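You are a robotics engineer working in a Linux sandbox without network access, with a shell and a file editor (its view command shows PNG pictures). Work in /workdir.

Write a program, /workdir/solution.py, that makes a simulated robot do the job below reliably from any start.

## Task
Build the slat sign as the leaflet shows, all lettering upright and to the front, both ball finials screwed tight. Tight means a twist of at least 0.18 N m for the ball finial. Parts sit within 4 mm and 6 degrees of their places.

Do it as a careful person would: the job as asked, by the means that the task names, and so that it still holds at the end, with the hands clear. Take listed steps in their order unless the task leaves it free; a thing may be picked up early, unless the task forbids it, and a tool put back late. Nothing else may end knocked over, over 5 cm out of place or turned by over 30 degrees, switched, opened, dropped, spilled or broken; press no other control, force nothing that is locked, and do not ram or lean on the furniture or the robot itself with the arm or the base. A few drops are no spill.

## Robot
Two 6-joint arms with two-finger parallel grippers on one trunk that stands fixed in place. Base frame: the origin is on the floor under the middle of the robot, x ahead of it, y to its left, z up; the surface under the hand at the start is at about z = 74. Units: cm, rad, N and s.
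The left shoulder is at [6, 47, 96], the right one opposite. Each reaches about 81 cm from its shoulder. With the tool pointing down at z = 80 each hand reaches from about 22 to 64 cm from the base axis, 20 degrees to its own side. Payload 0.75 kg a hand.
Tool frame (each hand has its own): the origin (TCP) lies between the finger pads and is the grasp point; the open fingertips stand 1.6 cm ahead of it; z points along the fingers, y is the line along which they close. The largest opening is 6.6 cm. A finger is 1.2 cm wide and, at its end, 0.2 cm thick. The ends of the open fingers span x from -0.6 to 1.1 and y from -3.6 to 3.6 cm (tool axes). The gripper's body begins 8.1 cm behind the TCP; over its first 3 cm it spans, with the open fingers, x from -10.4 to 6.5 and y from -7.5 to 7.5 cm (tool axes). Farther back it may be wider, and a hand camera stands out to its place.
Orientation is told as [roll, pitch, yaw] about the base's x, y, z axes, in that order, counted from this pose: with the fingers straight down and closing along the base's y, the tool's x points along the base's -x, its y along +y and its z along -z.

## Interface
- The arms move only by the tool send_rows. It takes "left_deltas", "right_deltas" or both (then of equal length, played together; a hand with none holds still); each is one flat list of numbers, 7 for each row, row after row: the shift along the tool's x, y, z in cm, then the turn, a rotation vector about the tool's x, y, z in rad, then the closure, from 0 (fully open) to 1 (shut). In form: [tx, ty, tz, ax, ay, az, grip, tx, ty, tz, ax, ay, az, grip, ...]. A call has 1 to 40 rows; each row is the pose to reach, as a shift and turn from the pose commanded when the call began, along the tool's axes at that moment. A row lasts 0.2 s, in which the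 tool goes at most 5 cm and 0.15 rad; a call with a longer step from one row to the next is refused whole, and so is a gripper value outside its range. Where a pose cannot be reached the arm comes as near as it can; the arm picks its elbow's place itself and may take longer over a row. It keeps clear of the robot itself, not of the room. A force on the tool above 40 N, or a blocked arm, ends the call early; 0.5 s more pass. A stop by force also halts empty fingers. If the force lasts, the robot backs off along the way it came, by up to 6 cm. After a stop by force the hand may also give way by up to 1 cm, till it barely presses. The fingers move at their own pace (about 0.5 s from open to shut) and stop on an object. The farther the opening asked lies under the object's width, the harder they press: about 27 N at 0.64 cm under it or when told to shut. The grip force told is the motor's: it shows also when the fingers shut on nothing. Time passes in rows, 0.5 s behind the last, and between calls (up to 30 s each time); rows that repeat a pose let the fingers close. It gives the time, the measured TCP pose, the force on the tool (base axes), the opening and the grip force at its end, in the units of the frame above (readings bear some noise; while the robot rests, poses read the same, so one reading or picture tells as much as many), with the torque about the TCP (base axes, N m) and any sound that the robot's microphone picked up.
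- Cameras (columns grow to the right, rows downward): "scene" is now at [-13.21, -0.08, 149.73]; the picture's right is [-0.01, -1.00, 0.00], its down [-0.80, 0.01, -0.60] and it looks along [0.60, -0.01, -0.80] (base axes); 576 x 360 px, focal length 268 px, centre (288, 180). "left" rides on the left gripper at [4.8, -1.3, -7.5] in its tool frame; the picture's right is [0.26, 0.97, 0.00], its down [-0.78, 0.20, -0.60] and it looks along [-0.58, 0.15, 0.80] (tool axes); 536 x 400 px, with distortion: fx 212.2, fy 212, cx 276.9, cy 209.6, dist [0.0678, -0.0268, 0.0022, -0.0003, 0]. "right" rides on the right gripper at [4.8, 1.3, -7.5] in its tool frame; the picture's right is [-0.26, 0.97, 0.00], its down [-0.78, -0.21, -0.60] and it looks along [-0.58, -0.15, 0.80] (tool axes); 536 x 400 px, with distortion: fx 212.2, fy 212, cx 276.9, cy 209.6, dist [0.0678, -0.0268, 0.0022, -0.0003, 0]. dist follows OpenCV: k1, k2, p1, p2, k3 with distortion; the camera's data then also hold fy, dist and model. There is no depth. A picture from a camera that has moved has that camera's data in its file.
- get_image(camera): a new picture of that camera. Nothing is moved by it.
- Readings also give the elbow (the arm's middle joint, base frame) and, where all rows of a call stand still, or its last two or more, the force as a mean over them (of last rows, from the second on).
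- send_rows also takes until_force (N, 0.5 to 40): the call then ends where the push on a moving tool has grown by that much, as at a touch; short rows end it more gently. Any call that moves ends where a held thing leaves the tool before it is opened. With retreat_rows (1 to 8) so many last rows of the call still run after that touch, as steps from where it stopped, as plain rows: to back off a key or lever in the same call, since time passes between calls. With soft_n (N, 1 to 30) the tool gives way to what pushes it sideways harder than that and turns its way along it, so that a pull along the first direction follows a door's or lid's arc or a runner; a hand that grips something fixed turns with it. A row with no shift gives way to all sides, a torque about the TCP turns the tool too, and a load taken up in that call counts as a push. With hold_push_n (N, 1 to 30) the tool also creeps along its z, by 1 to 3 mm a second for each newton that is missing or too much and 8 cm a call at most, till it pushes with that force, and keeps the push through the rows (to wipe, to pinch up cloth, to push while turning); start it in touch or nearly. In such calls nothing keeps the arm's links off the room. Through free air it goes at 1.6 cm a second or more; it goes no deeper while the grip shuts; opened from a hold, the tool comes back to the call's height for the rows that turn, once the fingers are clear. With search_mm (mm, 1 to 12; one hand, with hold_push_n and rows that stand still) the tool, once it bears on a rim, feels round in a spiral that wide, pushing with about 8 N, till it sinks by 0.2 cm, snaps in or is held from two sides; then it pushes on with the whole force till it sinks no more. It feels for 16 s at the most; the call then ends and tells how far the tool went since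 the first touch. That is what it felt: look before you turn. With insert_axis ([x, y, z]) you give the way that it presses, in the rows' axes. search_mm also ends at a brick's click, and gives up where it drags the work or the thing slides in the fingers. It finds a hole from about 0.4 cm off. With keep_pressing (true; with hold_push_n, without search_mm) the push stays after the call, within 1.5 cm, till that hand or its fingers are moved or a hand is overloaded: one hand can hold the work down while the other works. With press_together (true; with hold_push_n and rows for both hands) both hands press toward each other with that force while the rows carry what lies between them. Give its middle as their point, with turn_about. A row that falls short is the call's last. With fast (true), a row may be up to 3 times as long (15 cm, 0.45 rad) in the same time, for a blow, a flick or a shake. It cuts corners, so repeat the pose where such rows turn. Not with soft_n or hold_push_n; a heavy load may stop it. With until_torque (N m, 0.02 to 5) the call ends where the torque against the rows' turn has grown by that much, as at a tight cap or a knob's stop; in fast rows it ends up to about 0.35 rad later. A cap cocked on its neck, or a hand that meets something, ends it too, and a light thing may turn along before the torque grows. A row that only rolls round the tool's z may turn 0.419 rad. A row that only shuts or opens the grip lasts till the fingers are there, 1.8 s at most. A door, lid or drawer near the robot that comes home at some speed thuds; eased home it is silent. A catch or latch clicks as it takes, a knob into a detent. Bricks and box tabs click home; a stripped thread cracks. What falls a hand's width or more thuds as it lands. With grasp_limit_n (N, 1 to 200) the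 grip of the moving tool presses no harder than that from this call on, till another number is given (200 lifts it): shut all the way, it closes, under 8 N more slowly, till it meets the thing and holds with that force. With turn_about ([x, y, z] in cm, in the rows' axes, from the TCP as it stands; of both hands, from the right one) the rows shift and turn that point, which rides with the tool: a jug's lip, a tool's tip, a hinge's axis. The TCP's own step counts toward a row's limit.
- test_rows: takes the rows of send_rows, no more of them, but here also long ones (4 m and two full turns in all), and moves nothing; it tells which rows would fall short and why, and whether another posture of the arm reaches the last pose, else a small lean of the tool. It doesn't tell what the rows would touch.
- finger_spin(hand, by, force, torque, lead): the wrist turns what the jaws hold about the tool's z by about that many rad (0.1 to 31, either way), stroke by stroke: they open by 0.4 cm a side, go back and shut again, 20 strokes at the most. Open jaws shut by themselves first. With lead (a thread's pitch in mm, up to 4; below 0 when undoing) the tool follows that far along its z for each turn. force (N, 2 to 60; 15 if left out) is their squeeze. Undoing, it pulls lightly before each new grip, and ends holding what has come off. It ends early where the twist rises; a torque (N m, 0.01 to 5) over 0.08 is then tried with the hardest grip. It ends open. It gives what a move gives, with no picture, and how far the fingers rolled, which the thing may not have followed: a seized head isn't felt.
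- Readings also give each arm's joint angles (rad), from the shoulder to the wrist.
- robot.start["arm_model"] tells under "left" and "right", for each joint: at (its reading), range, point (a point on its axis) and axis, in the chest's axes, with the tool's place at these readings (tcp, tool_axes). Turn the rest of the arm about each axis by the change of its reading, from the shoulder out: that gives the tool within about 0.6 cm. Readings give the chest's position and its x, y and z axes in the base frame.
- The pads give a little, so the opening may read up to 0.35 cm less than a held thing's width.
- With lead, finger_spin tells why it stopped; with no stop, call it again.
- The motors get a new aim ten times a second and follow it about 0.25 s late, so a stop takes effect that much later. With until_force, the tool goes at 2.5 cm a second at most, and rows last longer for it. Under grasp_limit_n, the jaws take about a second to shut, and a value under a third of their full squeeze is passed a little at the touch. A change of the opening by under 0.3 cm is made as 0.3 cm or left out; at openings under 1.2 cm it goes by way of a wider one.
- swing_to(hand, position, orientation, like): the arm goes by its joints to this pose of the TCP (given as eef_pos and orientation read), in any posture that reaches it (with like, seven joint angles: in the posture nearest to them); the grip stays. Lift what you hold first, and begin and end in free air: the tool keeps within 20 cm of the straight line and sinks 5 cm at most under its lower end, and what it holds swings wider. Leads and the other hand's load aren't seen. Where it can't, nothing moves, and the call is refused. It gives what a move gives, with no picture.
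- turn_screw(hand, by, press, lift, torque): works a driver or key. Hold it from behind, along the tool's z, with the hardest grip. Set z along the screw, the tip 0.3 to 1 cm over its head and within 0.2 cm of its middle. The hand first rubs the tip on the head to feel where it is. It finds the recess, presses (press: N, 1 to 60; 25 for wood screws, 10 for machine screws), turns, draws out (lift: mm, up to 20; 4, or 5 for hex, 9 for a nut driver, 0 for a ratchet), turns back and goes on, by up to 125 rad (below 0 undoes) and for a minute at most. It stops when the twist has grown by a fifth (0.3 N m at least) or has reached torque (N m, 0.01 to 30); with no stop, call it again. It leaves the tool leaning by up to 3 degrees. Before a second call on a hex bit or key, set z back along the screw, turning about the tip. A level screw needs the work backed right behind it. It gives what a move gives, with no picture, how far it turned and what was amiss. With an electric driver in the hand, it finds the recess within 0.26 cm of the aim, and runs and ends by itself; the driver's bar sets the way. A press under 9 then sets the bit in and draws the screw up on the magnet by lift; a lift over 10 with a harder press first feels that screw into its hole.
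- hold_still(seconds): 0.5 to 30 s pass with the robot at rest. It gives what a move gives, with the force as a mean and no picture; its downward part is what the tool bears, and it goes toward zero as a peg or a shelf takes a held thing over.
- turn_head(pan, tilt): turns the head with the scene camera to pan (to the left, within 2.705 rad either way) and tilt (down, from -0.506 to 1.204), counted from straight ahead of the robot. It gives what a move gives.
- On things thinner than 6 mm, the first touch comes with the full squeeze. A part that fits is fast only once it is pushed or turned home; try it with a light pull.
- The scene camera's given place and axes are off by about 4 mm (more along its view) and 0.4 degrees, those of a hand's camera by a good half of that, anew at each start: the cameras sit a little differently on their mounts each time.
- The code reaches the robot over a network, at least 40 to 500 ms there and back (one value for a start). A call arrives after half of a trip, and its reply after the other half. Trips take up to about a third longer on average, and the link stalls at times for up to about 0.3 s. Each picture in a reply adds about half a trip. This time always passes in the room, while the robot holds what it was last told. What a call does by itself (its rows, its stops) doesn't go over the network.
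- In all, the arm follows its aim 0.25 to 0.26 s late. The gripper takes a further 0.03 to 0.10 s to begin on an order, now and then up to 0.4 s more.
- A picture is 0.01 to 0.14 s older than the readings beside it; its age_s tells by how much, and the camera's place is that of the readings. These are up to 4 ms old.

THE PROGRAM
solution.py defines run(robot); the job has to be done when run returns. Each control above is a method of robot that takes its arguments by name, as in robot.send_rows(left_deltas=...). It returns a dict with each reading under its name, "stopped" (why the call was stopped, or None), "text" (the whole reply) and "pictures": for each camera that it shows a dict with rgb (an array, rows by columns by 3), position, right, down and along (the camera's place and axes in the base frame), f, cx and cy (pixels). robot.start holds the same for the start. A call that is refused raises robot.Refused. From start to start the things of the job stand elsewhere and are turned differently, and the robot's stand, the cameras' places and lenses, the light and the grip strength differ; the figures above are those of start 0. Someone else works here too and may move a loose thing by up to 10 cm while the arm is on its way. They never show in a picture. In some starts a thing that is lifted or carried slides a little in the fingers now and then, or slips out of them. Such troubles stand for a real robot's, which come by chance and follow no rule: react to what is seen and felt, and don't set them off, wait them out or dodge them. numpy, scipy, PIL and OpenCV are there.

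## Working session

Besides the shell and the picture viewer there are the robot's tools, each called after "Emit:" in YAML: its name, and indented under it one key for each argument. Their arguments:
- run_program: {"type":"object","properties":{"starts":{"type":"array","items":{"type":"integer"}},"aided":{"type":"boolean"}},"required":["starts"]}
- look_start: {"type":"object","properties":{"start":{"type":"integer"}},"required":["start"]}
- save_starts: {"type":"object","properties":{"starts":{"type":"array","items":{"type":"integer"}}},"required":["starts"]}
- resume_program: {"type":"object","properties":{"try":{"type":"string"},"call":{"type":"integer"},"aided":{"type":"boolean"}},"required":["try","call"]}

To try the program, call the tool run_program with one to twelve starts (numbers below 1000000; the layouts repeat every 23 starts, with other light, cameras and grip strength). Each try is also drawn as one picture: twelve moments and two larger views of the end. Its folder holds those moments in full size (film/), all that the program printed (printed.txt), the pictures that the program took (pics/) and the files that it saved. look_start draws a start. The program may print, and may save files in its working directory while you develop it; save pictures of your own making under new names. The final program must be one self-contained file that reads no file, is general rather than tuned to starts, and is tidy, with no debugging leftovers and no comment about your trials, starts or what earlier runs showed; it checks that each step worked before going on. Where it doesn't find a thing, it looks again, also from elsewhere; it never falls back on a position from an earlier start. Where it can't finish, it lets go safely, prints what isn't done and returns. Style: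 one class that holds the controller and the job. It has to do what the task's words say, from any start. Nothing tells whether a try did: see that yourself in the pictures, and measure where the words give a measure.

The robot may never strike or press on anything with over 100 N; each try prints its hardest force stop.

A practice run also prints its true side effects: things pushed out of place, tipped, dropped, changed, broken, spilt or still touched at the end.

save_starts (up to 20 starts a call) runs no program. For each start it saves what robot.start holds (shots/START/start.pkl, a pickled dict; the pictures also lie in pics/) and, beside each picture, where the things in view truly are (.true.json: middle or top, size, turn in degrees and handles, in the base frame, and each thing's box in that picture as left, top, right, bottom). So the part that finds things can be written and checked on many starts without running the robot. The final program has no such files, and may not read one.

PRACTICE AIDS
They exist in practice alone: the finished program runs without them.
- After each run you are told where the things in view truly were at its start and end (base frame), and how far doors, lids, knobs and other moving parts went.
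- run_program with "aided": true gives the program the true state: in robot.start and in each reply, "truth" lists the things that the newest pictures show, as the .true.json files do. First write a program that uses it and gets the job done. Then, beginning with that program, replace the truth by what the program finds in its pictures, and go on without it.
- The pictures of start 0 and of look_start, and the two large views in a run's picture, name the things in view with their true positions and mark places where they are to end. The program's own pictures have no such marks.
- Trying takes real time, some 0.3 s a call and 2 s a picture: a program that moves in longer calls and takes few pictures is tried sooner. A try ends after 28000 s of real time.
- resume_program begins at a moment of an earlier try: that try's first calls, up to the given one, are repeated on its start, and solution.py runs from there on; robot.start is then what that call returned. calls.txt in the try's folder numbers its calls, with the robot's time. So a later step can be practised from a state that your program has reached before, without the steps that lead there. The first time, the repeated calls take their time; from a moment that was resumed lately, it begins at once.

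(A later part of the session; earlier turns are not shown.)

```bash
cd /workdir && ls && wc -l src/* && cat src/00_head.py src/10_geo.py
```

```text
old
pics
runs
shots
solution.py
src
start0
tmp
tools
   69 src/00_head.py
  137 src/10_geo.py
  189 src/20_shapes.py
   42 src/25_holds.py
  220 src/30_vision.py
  180 src/40_frames.py
  204 src/45_look.py
  207 src/50_move.py
   41 src/55_find.py
  115 src/57_handle.py
  112 src/60_haul.py
  174 src/70_job.py
 1690 total
"""Builds the slat sign with two arms.

Parts, arms and cameras are frames in one tree, with one joint Gaussian over their errors. Each
picture corrects it by laying the edges of the parts' known shapes on the edges that show. Moves
are planned in joint space against the same shapes. Units are cm, rad, N and s.
"""
import heapq
import itertools
from types import SimpleNamespace

import cv2
import numpy as np
from scipy.ndimage import map_coordinates
from scipy.optimize import linear_sum_assignment
from scipy.spatial import ConvexHull
from scipy.spatial.transform import Rotation

X, Y, Z = np.eye(3)
DEG = np.pi / 180
TABLE = 74.0

# The arms.
JOINTS = [0, 1, 3, 4, 5, 6]
UPPER_ARM, FOREARM, HAND = np.array([5.95, 0, 30.0]), 30.0, 19.97
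LOWEST = np.array([-2.0, -1.7, 0.33, -2.4, 0.22, -2.95])
HIGHEST = np.array([2.0, 1.19, 2.95, 2.4, 2.1, 2.95])
MASSES = np.array([0.79, 0.32, 0.41, 0.115, 0.6])
GIVE = np.array([3, 3, 3, 12, 15, 30]) * 1e-3
STICKING = np.array([5.5, 12, 9, 2, 3, 6]) * 1e-3
WOBBLE = np.array([0.07] * 3 + [0.003] * 3)
SLIP = np.array([0.15, 0.05, 0.15, 0.02, 0.03, 0.008])
LEVERS = np.array([45, 45, 35, 18, 20, 10])
OPEN = 6.6
FAR = 10.0
DOWN = np.diag([-1.0, 1.0, -1.0])
TIP = np.array([0.25, 0, 1.6])
LOOKOUTS = (33, 20, 99, 0, 0), (31, 10, 94, -75, 5), (44, 12, 100, -35, 25)

# The kit, and its order in the leaflet: slats from the bottom up, stars from left to right.
SLATS = ("green", "blue", "white", "yellow", "red")
STARS = ("red", "white", "blue")
FOOT_HEIGHT, POST_X, POST_HEIGHT, TENON, STUD = 3.6, 8.9, 18.7, 2.5, 2.4
SLAT_HEIGHT, SPACER_HEIGHT, RAIL_HEIGHT, STAR_PITCH = 2.9, 0.8, 1.4, 4.8

# Where both arms reach the top of the sign from above: the foot's x, y and yaw.
SITE = np.array([30.0, 0.0, -92 * DEG])
CHART_CORNER, CHART_CELL = np.array([21, -27, 0]), np.array([1.5, 1.5, 7.5 * DEG])
HAULS = np.r_[np.outer([3, 1.5], np.exp(2j * np.pi * np.arange(12) / 12)).ravel(), 0]
PIN_PRESS = 8.0

# Colours, as ranges of (brightness, red over green, blue over green), in logs against the table's.
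TINTS = {
    "brown": ((-1.3, 0.0, -0.16), (-0.3, 0.28, 0.1)),
    "wood": ((-1.2, -0.05, -0.45), (0.1, 0.25, -0.075)),
    "post": ((-1.4, 0.02, -0.6), (-0.17, 0.3, -0.11)),
    "dark": ((-4, -0.5, -0.35), (-0.62, 0.25, 0.5)),
    "white": ((-0.6, -0.4, 0.05), (1.5, -0.04, 0.34)),
    "red": ((-2.2, 0.33, -0.4), (0.1, 3, 0.5)),
    "green": ((-2.2, -3, -0.45), (0.1, -0.22, 0.15)),
    "blue": ((-2.2, -2, 0.33), (0.2, 0, 3)),
    "yellow": ((-1.4, -0.15, -3), (0.4, 0.22, -0.36)),
}


def require(condition, trouble):
    if not condition:
        raise RuntimeError(trouble)


# ---------------------------------------------------------------------------------------------
# Poses and kinematics. Most of these functions take stacks of their arguments, too.

def unit(v):
    v = np.asarray(v, float)
    return v / np.maximum(np.linalg.norm(v, axis=-1, keepdims=True), 1e-12)


def length(v):
    return np.linalg.norm(v, axis=-1)


def wrap(angle, period=2 * np.pi):
    return (angle + period / 2) % period - period / 2


def rot(vector):
    """The matrix of a rotation vector."""
    vector = np.asarray(vector, float)
    matrices = Rotation.from_rotvec(vector.reshape(-1, 3)).as_matrix()
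    return matrices.reshape(vector.shape + (3,))


def pose(place=(0, 0, 0), axes=np.eye(3)):
    out = np.zeros(np.broadcast_shapes(np.shape(place)[:-1], np.shape(axes)[:-2]) + (4, 4))
    out[..., :3, :3], out[..., :3, 3], out[..., 3, 3] = axes, place, 1
    return out


def shift(x=0.0, y=0.0, z=0.0):
    return pose(np.stack(np.broadcast_arrays(x, y, z), -1))


def turn(axis, angle):
    return pose(axes=rot(np.multiply.outer(angle, axis)))


def upright(x, y, z, yaw):
    return shift(x, y, z) @ turn(Z, yaw)


def leaning(heading, lean, spin=0.0):
    """A tool that points down, leans toward a heading and is spun about its own axis."""
    return turn(Z, heading) @ turn(Y, -np.asarray(lean)) @ pose(axes=DOWN) @ turn(Z, spin)


def inv(t):
    back = np.swapaxes(t[..., :3, :3], -1, -2)
    return pose(-(back @ t[..., :3, 3:])[..., 0], back)


def apply(t, points):
    return np.asarray(points, float) @ np.swapaxes(t[..., :3, :3], -1, -2) + (
        t[..., None, :3, 3] if t.ndim > 2 else t[:3, 3])


def twist(t):
    """The shift and the rotation vector of a pose."""
    vectors = Rotation.from_matrix(t[..., :3, :3].reshape(-1, 3, 3)).as_rotvec()
    return np.concatenate([t[..., :3, 3], vectors.reshape(t.shape[:-2] + (3,))], -1)


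def untwist(v):
    v = np.asarray(v, float)
    return pose(v[..., :3], rot(v[..., 3:]))


def between(a, b, shares):
    """Poses on the straight way from one pose to another."""
    return a @ untwist(np.multiply.outer(shares, twist(inv(a) @ b)))


def screws(t):
    """How the six small motions of a frame look in the base frame."""
    axes = t[:3, :3]
    return np.block([[axes, np.cross(t[:3, 3], axes.T).T], [0 * axes, axes]])


def yaw_of(t):
    return np.arctan2(t[..., 1, 0], t[..., 0, 0])


def grid(*ranges):
    """All combinations of these values, as one flat array for each range."""
    return [g.ravel() for g in np.meshgrid(*ranges, indexing="ij")]


def joint_axes(side):
    return np.array([-side * Z, Y, Y, -side * Z, Y, -side * Z])


def chain(side, q):
    """The frames of the six joints and of the tool, seen from the shoulder (left: side = 1)."""
    steps = 0 * Z, 0 * Z, UPPER_ARM, FOREARM * Z, 0 * Z, 0 * Z
    frames = [np.eye(4)]
    for step, axis, angle in zip(steps, joint_axes(side), np.moveaxis(q, -1, 0)):
        frames.append(frames[-1] @ pose(step, rot(np.multiply.outer(angle, axis))))
    return np.stack(frames[1:] + [frames[-1] @ shift(z=HAND)], -3)


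def joints_for(side, tool):
    """The joint angles, elbow up, for a tool pose seen from the shoulder."""
    x, y, z = np.moveaxis(tool[..., :3, 3] - HAND * tool[..., :3, 2], -1, 0)
    upper, crank = length(UPPER_ARM), np.arctan2(UPPER_ARM[0], UPPER_ARM[2])
    cosine = (x * x + y * y + z * z - upper ** 2 - FOREARM ** 2) / (2 * upper * FOREARM)
    bend, swing = np.arccos(np.clip(cosine, -1, 1)), np.arctan2(y, x)
    lift = np.arctan2(np.hypot(x, y), z) - np.arctan2(np.sin(bend), upper / FOREARM + np.cos(bend))
    m = inv(turn(Z, swing) @ turn(Y, lift + bend)) @ tool
    return np.stack([-side * swing, lift - crank, bend + crank,
                     -side * np.arctan2(m[..., 1, 2], m[..., 0, 2]),
                     np.arccos(np.clip(m[..., 2, 2], -1, 1)),
                     -side * np.arctan2(m[..., 2, 1], -m[..., 2, 0])], -1)


def leeway(q):
    """How far a posture is from the nearest limit of the range that is used; below 0 beyond it."""
    return np.minimum(q - LOWEST, HIGHEST - q).min(-1)


def joint_screws(side, frames):
    axes = np.einsum("...jab,jb->...ja", frames[..., :6, :3, :3], joint_axes(side))
    return np.concatenate([np.cross(frames[..., :6, :3, 3], axes), axes], -1)


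def sag(side, q):
    """How far the arm's own weight turns each of its soft joints."""
    frames = chain(side, q)
    shoulder, elbow, wrist, tool = (frames[..., j, :3, 3] for j in (1, 2, 3, 6))
    middles = np.stack([0.3 * shoulder + 0.7 * elbow, 0.6 * elbow + 0.4 * wrist,
                        0.15 * elbow + 0.85 * wrist, 0.7 * wrist + 0.3 * tool,
                        0.53 * wrist + 0.47 * tool - frames[..., 6, :3, 0]], -2)
    weights = np.outer(MASSES, -9.81 * Z) + 0 * middles
    loads = np.concatenate([weights, np.cross(middles, weights)], -1)
    carried = np.triu(np.ones((6, 6)))[:, 1:] @ loads
    return GIVE * (joint_screws(side, frames) * carried).sum(-1) / 100
```

```bash
cd /workdir && cat src/20_shapes.py src/25_holds.py src/40_frames.py
```

```text
# ---------------------------------------------------------------------------------------------
# Shapes: convex solids that hide and block, balls that fill them, and points on their edges.

def box(low, high):
    return np.array(list(itertools.product(*zip(low, high))), float)


def slab(x, y, low, high):
    """The corners of a box with these half widths."""
    return box((-x, -y, low), (x, y, high))


def edge(a, b, face, other=None, dark=(0, 0, 0), smooth=False, margin=0.12):
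    """Points on an edge between two faces.

    `dark` points to its darker side, if that is known. A smooth edge shows only as an outline.
    """
    a, b = np.array(a, float), np.array(b, float)
    span = max(length(b - a) - 2 * margin, length(b - a) / 3)
    count = max(1, round(span / 0.25))
    rows = np.zeros((count, 6, 3))
    rows[:, 0] = (a + b) / 2 + np.outer((np.arange(count) + 0.5) / count - 0.5, unit(b - a) * span)
    rows[:, 1:] = (unit(b - a), unit(face), unit(face if other is None else other), dark,
                   (span / count, smooth, 0))
    return rows


def lifted(outline, level, axis=2):
    return np.roll(np.c_[outline, np.full(len(outline), level)], axis + 1, 1)


def prism_edges(outline, low, high, axis=2, ends=(-1, 1)):
    """The edges of a counter-clockwise outline that is drawn out along an axis."""
    levels = {-1: lifted(outline, low, axis), 1: lifted(outline, high, axis)}
    along = np.eye(3)[axis]
    sides = np.roll(levels[1], -1, 0) - levels[1]
    normals = np.cross(sides, along)
    out = []
    for i, normal in enumerate(normals):
        if np.cross(normals[i - 1], normal)[axis] > 0:
            out.append(edge(levels[-1][i], levels[1][i], normals[i - 1], normal))
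        out += [edge(levels[end][i], levels[end][i] + sides[i], normal, end * along) for end in ends]
    return out


def slab_edges(x, y, low, high, ends=(-1, 1)):
    return prism_edges([(-x, -y), (x, -y), (x, y), (-x, y)], low, high, ends=ends)


def ring(radius, sides, start=0.5):
    angles = (np.arange(sides) + start) * 2 * np.pi / sides
    return np.c_[np.cos(angles), np.sin(angles)] * radius


def hole_edges(x, level, width, sides=4):
    rim = lifted(ring(width / 2 / np.cos(np.pi / sides), sides), 0)
    middle = np.array([x, 0, level])
    return [edge(middle + a, middle + b, Z, dark=-unit(a + b), margin=0.12 * (sides == 4))
            for a, b in zip(rim, np.roll(rim, -1, 0))]


def lathe(profile, sides=8):
    return np.concatenate([lifted(ring(radius, sides), level) for radius, level in profile])


def lathe_edges(profile, sides=24):
    """The outlines of a round thing, given by (radius, height) from the bottom up."""
    rims = lathe(profile, sides).reshape(-1, sides, 3)
    sideways = np.roll(rims, -1, 1) - rims
    faces = [np.tile(-Z, (sides, 1)), *np.cross(sideways[:-1], np.diff(rims, axis=0)),
             np.tile(Z, (sides, 1))]
    out = []
    for k, i in np.ndindex(len(rims), sides):
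        point, above = rims[k, i], faces[k + 1]
        out.append(edge(point, point + sideways[k, i], faces[k][i], above[i], smooth=True, margin=0))
        if k + 1 < len(rims):
            out.append(edge(point, rims[k + 1, i], above[i - 1], above[i], smooth=True, margin=0))
    return out


def balls_in(points):
    """Balls (middle and radius) that fill the box round these points."""
    low, size = points.min(0), np.ptp(points, axis=0)
    counts = np.ceil(size / max(size.min(), 0.9) - 0.25).astype(int).clip(1)
    cells = np.array(list(np.ndindex(*counts))) + 0.5
    return np.c_[low + cells * size / counts, np.full(len(cells), 0.58 * (size / counts).max())]


def planes_of(points):
    planes = ConvexHull(points).equations
    return planes[np.unique(planes.round(4), axis=0, return_index=True)[1]]


def shape(solids, edges=(), balls=None):
    points = np.concatenate(solids)
    middle = (points.min(0) + points.max(0)) / 2
    planes = [planes_of(s) for s in solids]
    return SimpleNamespace(
        planes=np.concatenate(planes), counts=[len(p) for p in planes], points=points,
        middle=middle, radius=length(points - middle).max(),
        edges=np.concatenate([np.zeros((0, 6, 3)), *edges]),
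        balls=np.concatenate([balls_in(s) for s in solids]) if balls is None else np.array(balls))


def foot_shape():
    label = lifted([(0.65, -7), (3, -7), (3, 7), (0.65, 7)], -4.33, axis=1)
    rim = [edge(a, b, -Y, dark=unit((a + b) / 2 - label.mean(0)))
           for a, b in zip(label, np.roll(label, -1, 0))]
    holes = [e for x in (-POST_X, POST_X) for e in hole_edges(x, FOOT_HEIGHT, 1.6)]
    size = 11.5, 4.28, 0, FOOT_HEIGHT
    return shape([slab(*size)], slab_edges(*size) + holes + rim)


def post_shape():
    """Its origin lies where the tenon begins; the groove faces along x."""
    outline = [(-1.2, -1.2), (1.2, -1.2), (1.2, -0.45), (0.4, -0.45), (0.4, 0.45), (1.2, 0.45),
               (1.2, 1.2), (-1.2, 1.2)]
    tenon, stud = (0.77, 0.77, -TENON, 0), [(0.25, POST_HEIGHT), (0.25, POST_HEIGHT + STUD)]
    solids = [slab(1.2, 1.2, 0, POST_HEIGHT), slab(*tenon), lathe(stud, 4)]
    return shape(solids, prism_edges(outline, 0, POST_HEIGHT) + slab_edges(*tenon, ends=(-1,))
                 + lathe_edges(stud, 12))


def block_shape(x, y, height):
    return shape([slab(x, y, 0, height)], slab_edges(x, y, 0, height))


def rail_shape():
    holes = [e for x in (-STAR_PITCH, 0, STAR_PITCH) for e in hole_edges(x, RAIL_HEIGHT, 0.88)]
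    holes += [e for x in (-POST_X, POST_X) for e in hole_edges(x, RAIL_HEIGHT, 0.8, 10)]
    return shape([slab(10.6, 1.2, 0, RAIL_HEIGHT)], slab_edges(10.6, 1.2, 0, RAIL_HEIGHT) + holes)


def finial_shape():
    neck, ball = [(0.87, 0), (0.87, 1.0)], [(0.9, 1.0), (1.39, 1.65), (1.39, 2.55), (0.77, 3.2)]
    return shape([lathe(neck), lathe(ball)], lathe_edges(neck) + lathe_edges(ball),
                 balls=[(0, 0, 0.85, 0.85), (0, 0, 2, 1.4)])


def star_shape():
    """Its origin lies at the top of the hole that its peg stands in."""
    outline = ring(np.tile([[2.2], [1.1]], (5, 1)), 10, start=0) + (1.9, 0)
    rays = [outline[[i - 1, i, i + 1, (i + 5) % 10]] for i in range(0, 10, 2)]
    peg = 0.4, 0.4, -1.1, 0.9
    solids = [np.r_[lifted(ray, -0.4, 1), lifted(ray, 0.4, 1)] for ray in rays] + [slab(*peg)]
    return shape(solids, prism_edges(outline, -0.4, 0.4, axis=1) + slab_edges(*peg, ends=(-1,)),
                 balls=balls_in(slab(2, 0.4, -1.1, 4.1)))


def rack_shape(rails, height):
    bars = [box((x - 0.45, -9.6, 0), (x + 0.45, 9.6, height)) for x in (-rails, rails)]
    return shape(bars + [slab(rails + 0.45, 9.8, 0, 0.45)])


def leaflet_shape():
    lean = turn(X, -30 * DEG)
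    rim = apply(lean, lifted([(0, -21.5), (30.7, -21.5), (30.7, 21.5), (0, 21.5)], 0, axis=1))
    edges = [edge(a, b, -lean[:3, 1], dark=unit((a + b) / 2 - rim.mean(0)))
             for a, b in zip(rim, np.roll(rim, -1, 0))]
    return shape([np.r_[rim, rim + 0.5 * Y]], edges)


def finger_shape(side):
    """One finger in the tool's axes, with its pad's tip at y = 0."""
    flip = np.array([1, side, 1])
    tip = np.array([(-0.23, 0.03, 1.6), (0.73, 0.03, 1.6), (0.73, 0.19, 1.6), (-0.23, 0.19, 1.6),
                    (-2.27, 0.58, -4), (1.43, 1.85, -2), (2.0, 0.4, -2), (-1.5, 1.85, -2),
                    (-2.3, 2.3, -4.6)]) * flip
    root = np.array([(x, y, z) for y in (0.3, 2.4) for x, z in
                     [(1.7, -2), (2.9, -3.2), (3, -4.6), (2.3, -7.6), (-2.7, -7.6), (-2.5, -4.6)]])
    pad, outer = flip * (0, -1, -0.1), flip * (0, 1, 0.46)
    edges = [edge(tip[0], tip[4], pad, (-1, 0, 0.36), X, smooth=True),
             edge(tip[2], tip[5], (1, 0, 0.2), outer, side * -Y, smooth=True),
             edge(tip[0], tip[1], pad, Z, -Z, smooth=True)]
    balls = np.array([(0, 0.15, 1.4, 0.2), (0.55, 0.15, 1.4, 0.2), (-0.15, 0.3, 0.9, 0.33),
                      (0.55, 0.3, 0.9, 0.33), (-0.3, 0.52, 0.2, 0.45), (0.6, 0.52, 0.2, 0.45),
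                      (-0.5, 0.8, -0.7, 0.6), (0.65, 0.8, -0.7, 0.6), (-0.8, 1.15, -2, 0.85),
                      (1, 1.15, -2, 0.85), (-1.3, 1.4, -4, 1.15), (1.8, 1.4, -4, 1.2),
                      (-1.4, 1.4, -6.3, 1.3), (1.3, 1.4, -6.3, 1.3)]) * (1, side, 1, 1)
    return shape([tip, root * flip], edges, balls)


def hand_shape(side):
    """The gripper's body with its cameras."""
    return shape([box((-3, -7.5, -10.2), (1.7, 7.5, -7.6)), box((-3.8, -3, -21), (2.2, 3, -10)),
                  box((-10.4, -2.5, -14.2), (-4, 0, -9.8)), box((-10.4, 0, -14.2), (-4, 2.5, -9.8)),
                  box((3.6, -1.6 - 1.3 * side, -10), (6.6, 1.6 - 1.3 * side, -7.1))])



def holds_of(width, opening, lift, xs, zs, sides, leans, tilts=0, beside=False):
    """Ways to take a part, each as three tool poses in its frame that lead up to the grasp.

    The fingertips end at (x, z), and the hand leans about the line along which they close. It may
    also be tilted across that line for the take; the part then turns with the pads.
    """
    x, z, yaw, lean, tilt = grid(xs, zs, np.arange(sides) * 2 * np.pi / sides,
                                 np.multiply(leans, DEG), np.multiply(tilts, DEG))
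    tips, backs = shift(x, 0, z) @ turn(Z, yaw), shift(z=[4.5, 2, 0])
    hands = (shift(0.7 * beside) @ leaning(0, lean) @ pose(-TIP))[:, None]
    ways = hands @ inv(backs) if beside else backs @ hands
    return SimpleNamespace(
        width=width, opening=opening, lift=lift, held=tips[:, None] @ ways,
        taken=(tips @ turn(X, tilt))[:, None] @ ways,
        costs=0.5 * np.abs(x) + 4 * np.abs(lean) + 30 * np.abs(tilt))


def hauled(place, hole, step):
    """Where the foot (x, y, yaw) gets to when a hole is drawn by a short step, given as x + iy.

    The far end trails. Pushing it ahead is less sure, which the second result puts a price on.
    """
    along = hole * np.exp(1j * place[..., 2])
    swing = np.angle(POST_X + 11.5 + step / along)
    middle = place[..., 0] + 1j * place[..., 1] + step + POST_X * along * (1 - np.exp(1j * swing))
    return (np.stack([middle.real, middle.imag, place[..., 2] + swing], -1),
            np.minimum((step / along).real, 0) ** 2 / 4)


def unrest(places):
    """What it costs to leave the foot at these places."""
    off = np.concatenate([places[..., :2] - SITE[:2], wrap(places[..., 2:] - SITE[2])], -1)
    return length(off / (1.5, 0.7, 3.5 * DEG)) ** 2


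def charted(table, places):
    """Reads a table over the foot's places."""
    cells = (places - CHART_CORNER) / CHART_CELL
    cells[..., 2] %= table.shape[2] - 1
    return map_coordinates(table, np.moveaxis(cells, -1, 0), order=1, cval=500)

# ---------------------------------------------------------------------------------------------

class SignBuilder:
    """The controller and the job."""

    def __init__(self, robot):
        self.robot = robot
        self.nodes, self.cov = [], np.zeros((0, 0))
        self.random = np.random.default_rng(0)
        self.head = self.add("head")
        self.scene = self.add("scene", sigma=[0.4, 0.4, 0.6] + [0.007] * 3, parent=self.head)
        self.arms = self.left, self.right = self.add_arm("left", 1), self.add_arm("right", -1)
        self.left.other, self.right.other = self.right, self.left
        self.add_room()
        self.add_kit()
        self.built = []
        self.read(robot.start)

    # ----------------------------------------------------------------------------- the frames

    def add(self, name, rest=np.eye(4), sigma=0, parent=None, form=None, **extra):
        """A new frame. It lies within about `sigma` of `rest`, as seen from its parent."""
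        node = SimpleNamespace(**{"name": name, "shape": form, "known": True, "probes": [],
                                  "colour": None, "arm": None, **extra})
        node.slot = np.arange(6) + len(self.cov)
        self.cov = np.pad(self.cov, (0, 6))
        self.nodes.append(node)
        self.put(node, rest, sigma, parent)
        return node

    def add_arm(self, name, side):
        arm = SimpleNamespace(
            name=name, side=side, q=np.zeros(6), offsets=np.zeros(6), aim=None, closure=0.0,
            width=OPEN, held=None, lens=None, drag=np.c_[np.zeros(6), STICKING],
            drag_cov=np.tile(np.diag([3e-3, 2e-3]) ** 2, (6, 1, 1)))
        shoulder = self.robot.start["arm_model"][name]["point"][1] + 96 * Z
        arm.base = self.add("base", pose(shoulder), [0.45] * 3 + [0.002] * 3)
        arm.joints = self.add("joints", sigma=np.array([1.5, 1.5, 2, 4, 3, 3]) * DEG,
                              parent=arm.base, arm=arm)
        arm.hand = self.add("hand", sigma=WOBBLE, parent=arm.joints, form=hand_shape(side))
        arm.mount = self.add("mount", sigma=[0.22] * 3 + [0.005] * 3, parent=arm.hand)
        arm.camera = self.add(name, parent=arm.mount)
        arm.grasp = self.add("grasp", parent=arm.hand)
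        arm.fingers = [self.add("finger", parent=arm.hand, form=finger_shape(s)) for s in (1, -1)]
        arm.links = [self.add("upper arm", form=shape([box((-3, -4, -4), (7, 4, 33))])),
                     self.add("forearm", form=shape([slab(3, 3.2, -3, 33)]))]
        arm.body = [arm.hand, *arm.fingers, *arm.links]
        return arm

    def add_room(self):
        """The table, the robot's platform, and the space kept clear over the other kits."""
        solids = {"table": [box((10, -150, 60), (150, 150, TABLE))],
                  "platform": [box((-40, -60, 60), (18.5, 60, 83.6)),
                               box((-8, 37, 80), (17, 57, 100)), box((-8, -57, 80), (17, -37, 100))],
                  "other kits": [box((36, 34, 70), (100, 120, 80)), box((74, 33, 70), (100, 120, 106)),
                                 box((20, -120, 70), (100, -54, 81)),
                                 box((55, -120, 70), (100, -62, 106))]}
        self.table, self.platform, self.surroundings = (
            self.add(name, form=shape(parts, balls=[])) for name, parts in solids.items())

    def add_kit(self):
        def loose(name, form, probes=()):
            return self.add(name, form=form, probes=list(probes), known=False)

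        def stocked(name, form, probes, holder, places, colour=None):
            return [self.add(name, place, [0.06, 0.04, 0.03, 0.015, 0.004, 0.005], holder, form,
                             probes=probes, colour=colour) for place in places]

        span = np.linspace(-1, 1, 9)
        self.foot = loose("foot", foot_shape(), (
            spots("brown", 1, 10.5 * span, [-3, 0, 3], 3.6)
            + spots("dark", 0.4, [-POST_X, POST_X], 0, 3.6)
            + spots("brown", -0.5, 9 * span, [-6, 6], 3.6)
            + spots("brown", -0.3, [-13, 13], [-2, 2], 3.6)))
        self.label_seen = False
        self.rail = loose("cross rail", rail_shape(), (
            spots("wood", 1, [-10, -7.4, -6.3, -3, -1.8, 1.8, 3, 6.3, 7.4, 10], [-0.6, 0.6], 1.4)
            + spots("dark", 0.6, [-POST_X, -STAR_PITCH, 0, STAR_PITCH, POST_X], 0, 1.4)
            + spots("dark", -0.6, [-6.8, -2.4, 2.4, 6.8], 0, 1.4)
            + spots("wood", -0.8, 9 * span, [-3.2, 3.2], 1.4)
            + spots("wood", -0.2, [-12.2, 12.2], 0, 1.4)))
        self.post_rack = loose("post rack", block_shape(7, 3, 3.2))
        self.posts = stocked(
            "post", post_shape(), spots("post", 1, [-0.7, 0.7], 0, [0, 2, 9, 16, 18.3])
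            + spots("post", -0.5, [-2.8, 2.8], 0, [2, 16]) + spots("post", -0.5, 0, 0, [-4, 21.5]),
            self.post_rack, [upright(-4, 0, 3.2, 0), upright(4, 0, 3.2, np.pi)])
        self.slat_rack = loose("slat rack", rack_shape(6.4, 1.3))
        self.slats = stocked(
            "slat", block_shape(8.4, 0.4, SLAT_HEIGHT), spots(None, 1, 7.8 * span, 0, 2.9)
            + spots(None, -0.4, [-9.6, 9.6], 0, 2.9),
            self.slat_rack, shift(0, 4.0 * np.arange(-2, 3), 0.5), SLATS)
        self.spacer_rack = loose("spacer rack", rack_shape(5, 1.6))
        self.spacers = stocked(
            "spacer", block_shape(8.4, 0.4, SPACER_HEIGHT), spots("dark", 1, 7.8 * span, 0, 0.6)
            + spots("dark", -0.8, 7.8 * span[::2], [-1.9, 1.9], 0.6)
            + spots("dark", -0.2, [-9.4, 9.4], 0, 0.6),
            self.spacer_rack, shift(0, 3.9 * np.arange(-2, 3), 1.2))
        self.finials = [loose("finial", finial_shape(), (
            spots("white", 1, [-0.6, 0, 0.6], [-0.6, 0, 0.6], 2.4)
            + spots("white", -0.8, [-2.5, 2.5], [-1, 1], 2.4)
            + spots("white", -0.8, [-1, 1], [-2.5, 2.5], 2.4)
            + spots("red", -1, [-2, 2], [-2, 2], 2.4))) for _ in range(2)]
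        self.star_rack = loose("star rack", block_shape(8.5, 2, 1.8))
        self.stars = stocked(
            "star", star_shape(), spots(None, 1, [-0.6, 0, 0.6], -0.4, [1.5, 2.3])
            + spots(None, -0.3, [-3.3, 3.3], -0.4, 1.5),
            self.star_rack, shift(7.0 * np.arange(-1, 2), 0, 1.8), STARS)
        self.leaflet = loose("leaflet", leaflet_shape(), (
            spots("white", 1, 21 * span, 0.6, 1) + spots("white", -1, 20 * span, -1.2, 0)
            + spots("white", -0.5, [-23, 23], 0.6, 1)))
        self.parts = [self.foot, self.rail, *self.posts, *self.slats, *self.spacers,
                      *self.finials, *self.stars]
        leans, offsets = (np.unique(np.outer([-1, 1], sizes)) for sizes in (
            [0, 5, 10, 15, 20, 27, 30], [0, 1.5, 3, 3.8, 4.5]))
        for parts, holds in (
                ([self.rail], holds_of(2.4, 4.6, 3, 3.5 * span[::2], 0.45, 2, leans, [-8, 0, 8])),
                (self.posts, holds_of(2.4, 4.6, 4, 0, [6, 8, 10], 4, np.arange(40, 76, 5), beside=True)),
                (self.slats, holds_of(0.8, 2.6, 4.5, offsets, 1.7, 2, leans)),
                (self.spacers, holds_of(0.8, 2.6, 2.5, offsets, 0.15, 2, leans)),
                (self.finials, holds_of(2.8, 4.8, 4, 0, 1.5, 16, np.arange(0, 51, 10))),
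                (self.stars, holds_of(0.8, 3, 2.5, 0, 1.3, 2, leans, np.arange(-15, 16, 3)))):
            for part in parts:
                part.holds = holds

    def put(self, node, rest, sigma, parent=None):
        """Gives a frame a new place, and forgets all else about it."""
        node.rest, node.parent = rest, parent
        node.world = (parent.world if parent else np.eye(4)) @ rest
        self.loosen(node, sigma, 0)

    def loosen(self, node, sigma, keep=1.0):
        """Adds doubt about a frame's place, and keeps only a share of the former error."""
        self.cov[node.slot] *= keep
        self.cov[:, node.slot] *= keep
        self.cov[node.slot, node.slot] += np.square(sigma)

    def hang(self, node, parent, world=None):
        """Hangs a frame on another one, where it is."""
        world = node.world if world is None else world
        change = np.eye(len(self.cov))
        change[node.slot] = np.linalg.solve(screws(world), self.motion(node) - self.motion(parent))
        self.cov = change @ self.cov @ change.T
        node.parent, node.rest = parent, inv(parent.world) @ world if parent else world
        self.refresh()

    def motion(self, node):
        """How a frame moves, in the base frame, with each of the errors."""
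        out = np.zeros((6, len(self.cov)))
        for link in lineage(node):
            out[:, link.slot] = link.screws if link.arm else screws(link.world)
        return out

    def doubt(self, node, seen_from=None):
        """The standard errors of a frame along and about its own axes."""
        rows = np.linalg.solve(screws(node.world), self.motion(node) - self.motion(seen_from))
        return np.sqrt(np.abs(np.diag(rows @ self.cov @ rows.T)))

    def refresh(self, errors=None, commit=False):
        """Works out where all frames lie, with these errors made good."""
        errors = np.zeros(len(self.cov)) if errors is None else errors
        for node, step in zip(self.nodes, untwist(errors.reshape(-1, 6))):
            if node.arm:
                arm, offsets = node.arm, node.arm.offsets + errors[node.slot]
                frames = arm.base.world @ chain(arm.side, arm.q + offsets)
                node.world, node.screws = frames[6], joint_screws(arm.side, frames).T
                arm.links[0].rest, arm.links[1].rest = frames[1:3]
                arm.offsets = offsets if commit else arm.offsets
            else:
                local = node.rest @ step
                node.world = node.parent.world @ local if node.parent else local
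                node.rest = local if commit else node.rest

    def things(self, but=()):
        """All solid frames whose place is known."""
        return [node for node in self.nodes if node.shape and not among(node, but)
                and all(link.known for link in lineage(node))]

    def children(self, node):
        return [other for other in self.nodes if other.parent is node]
```

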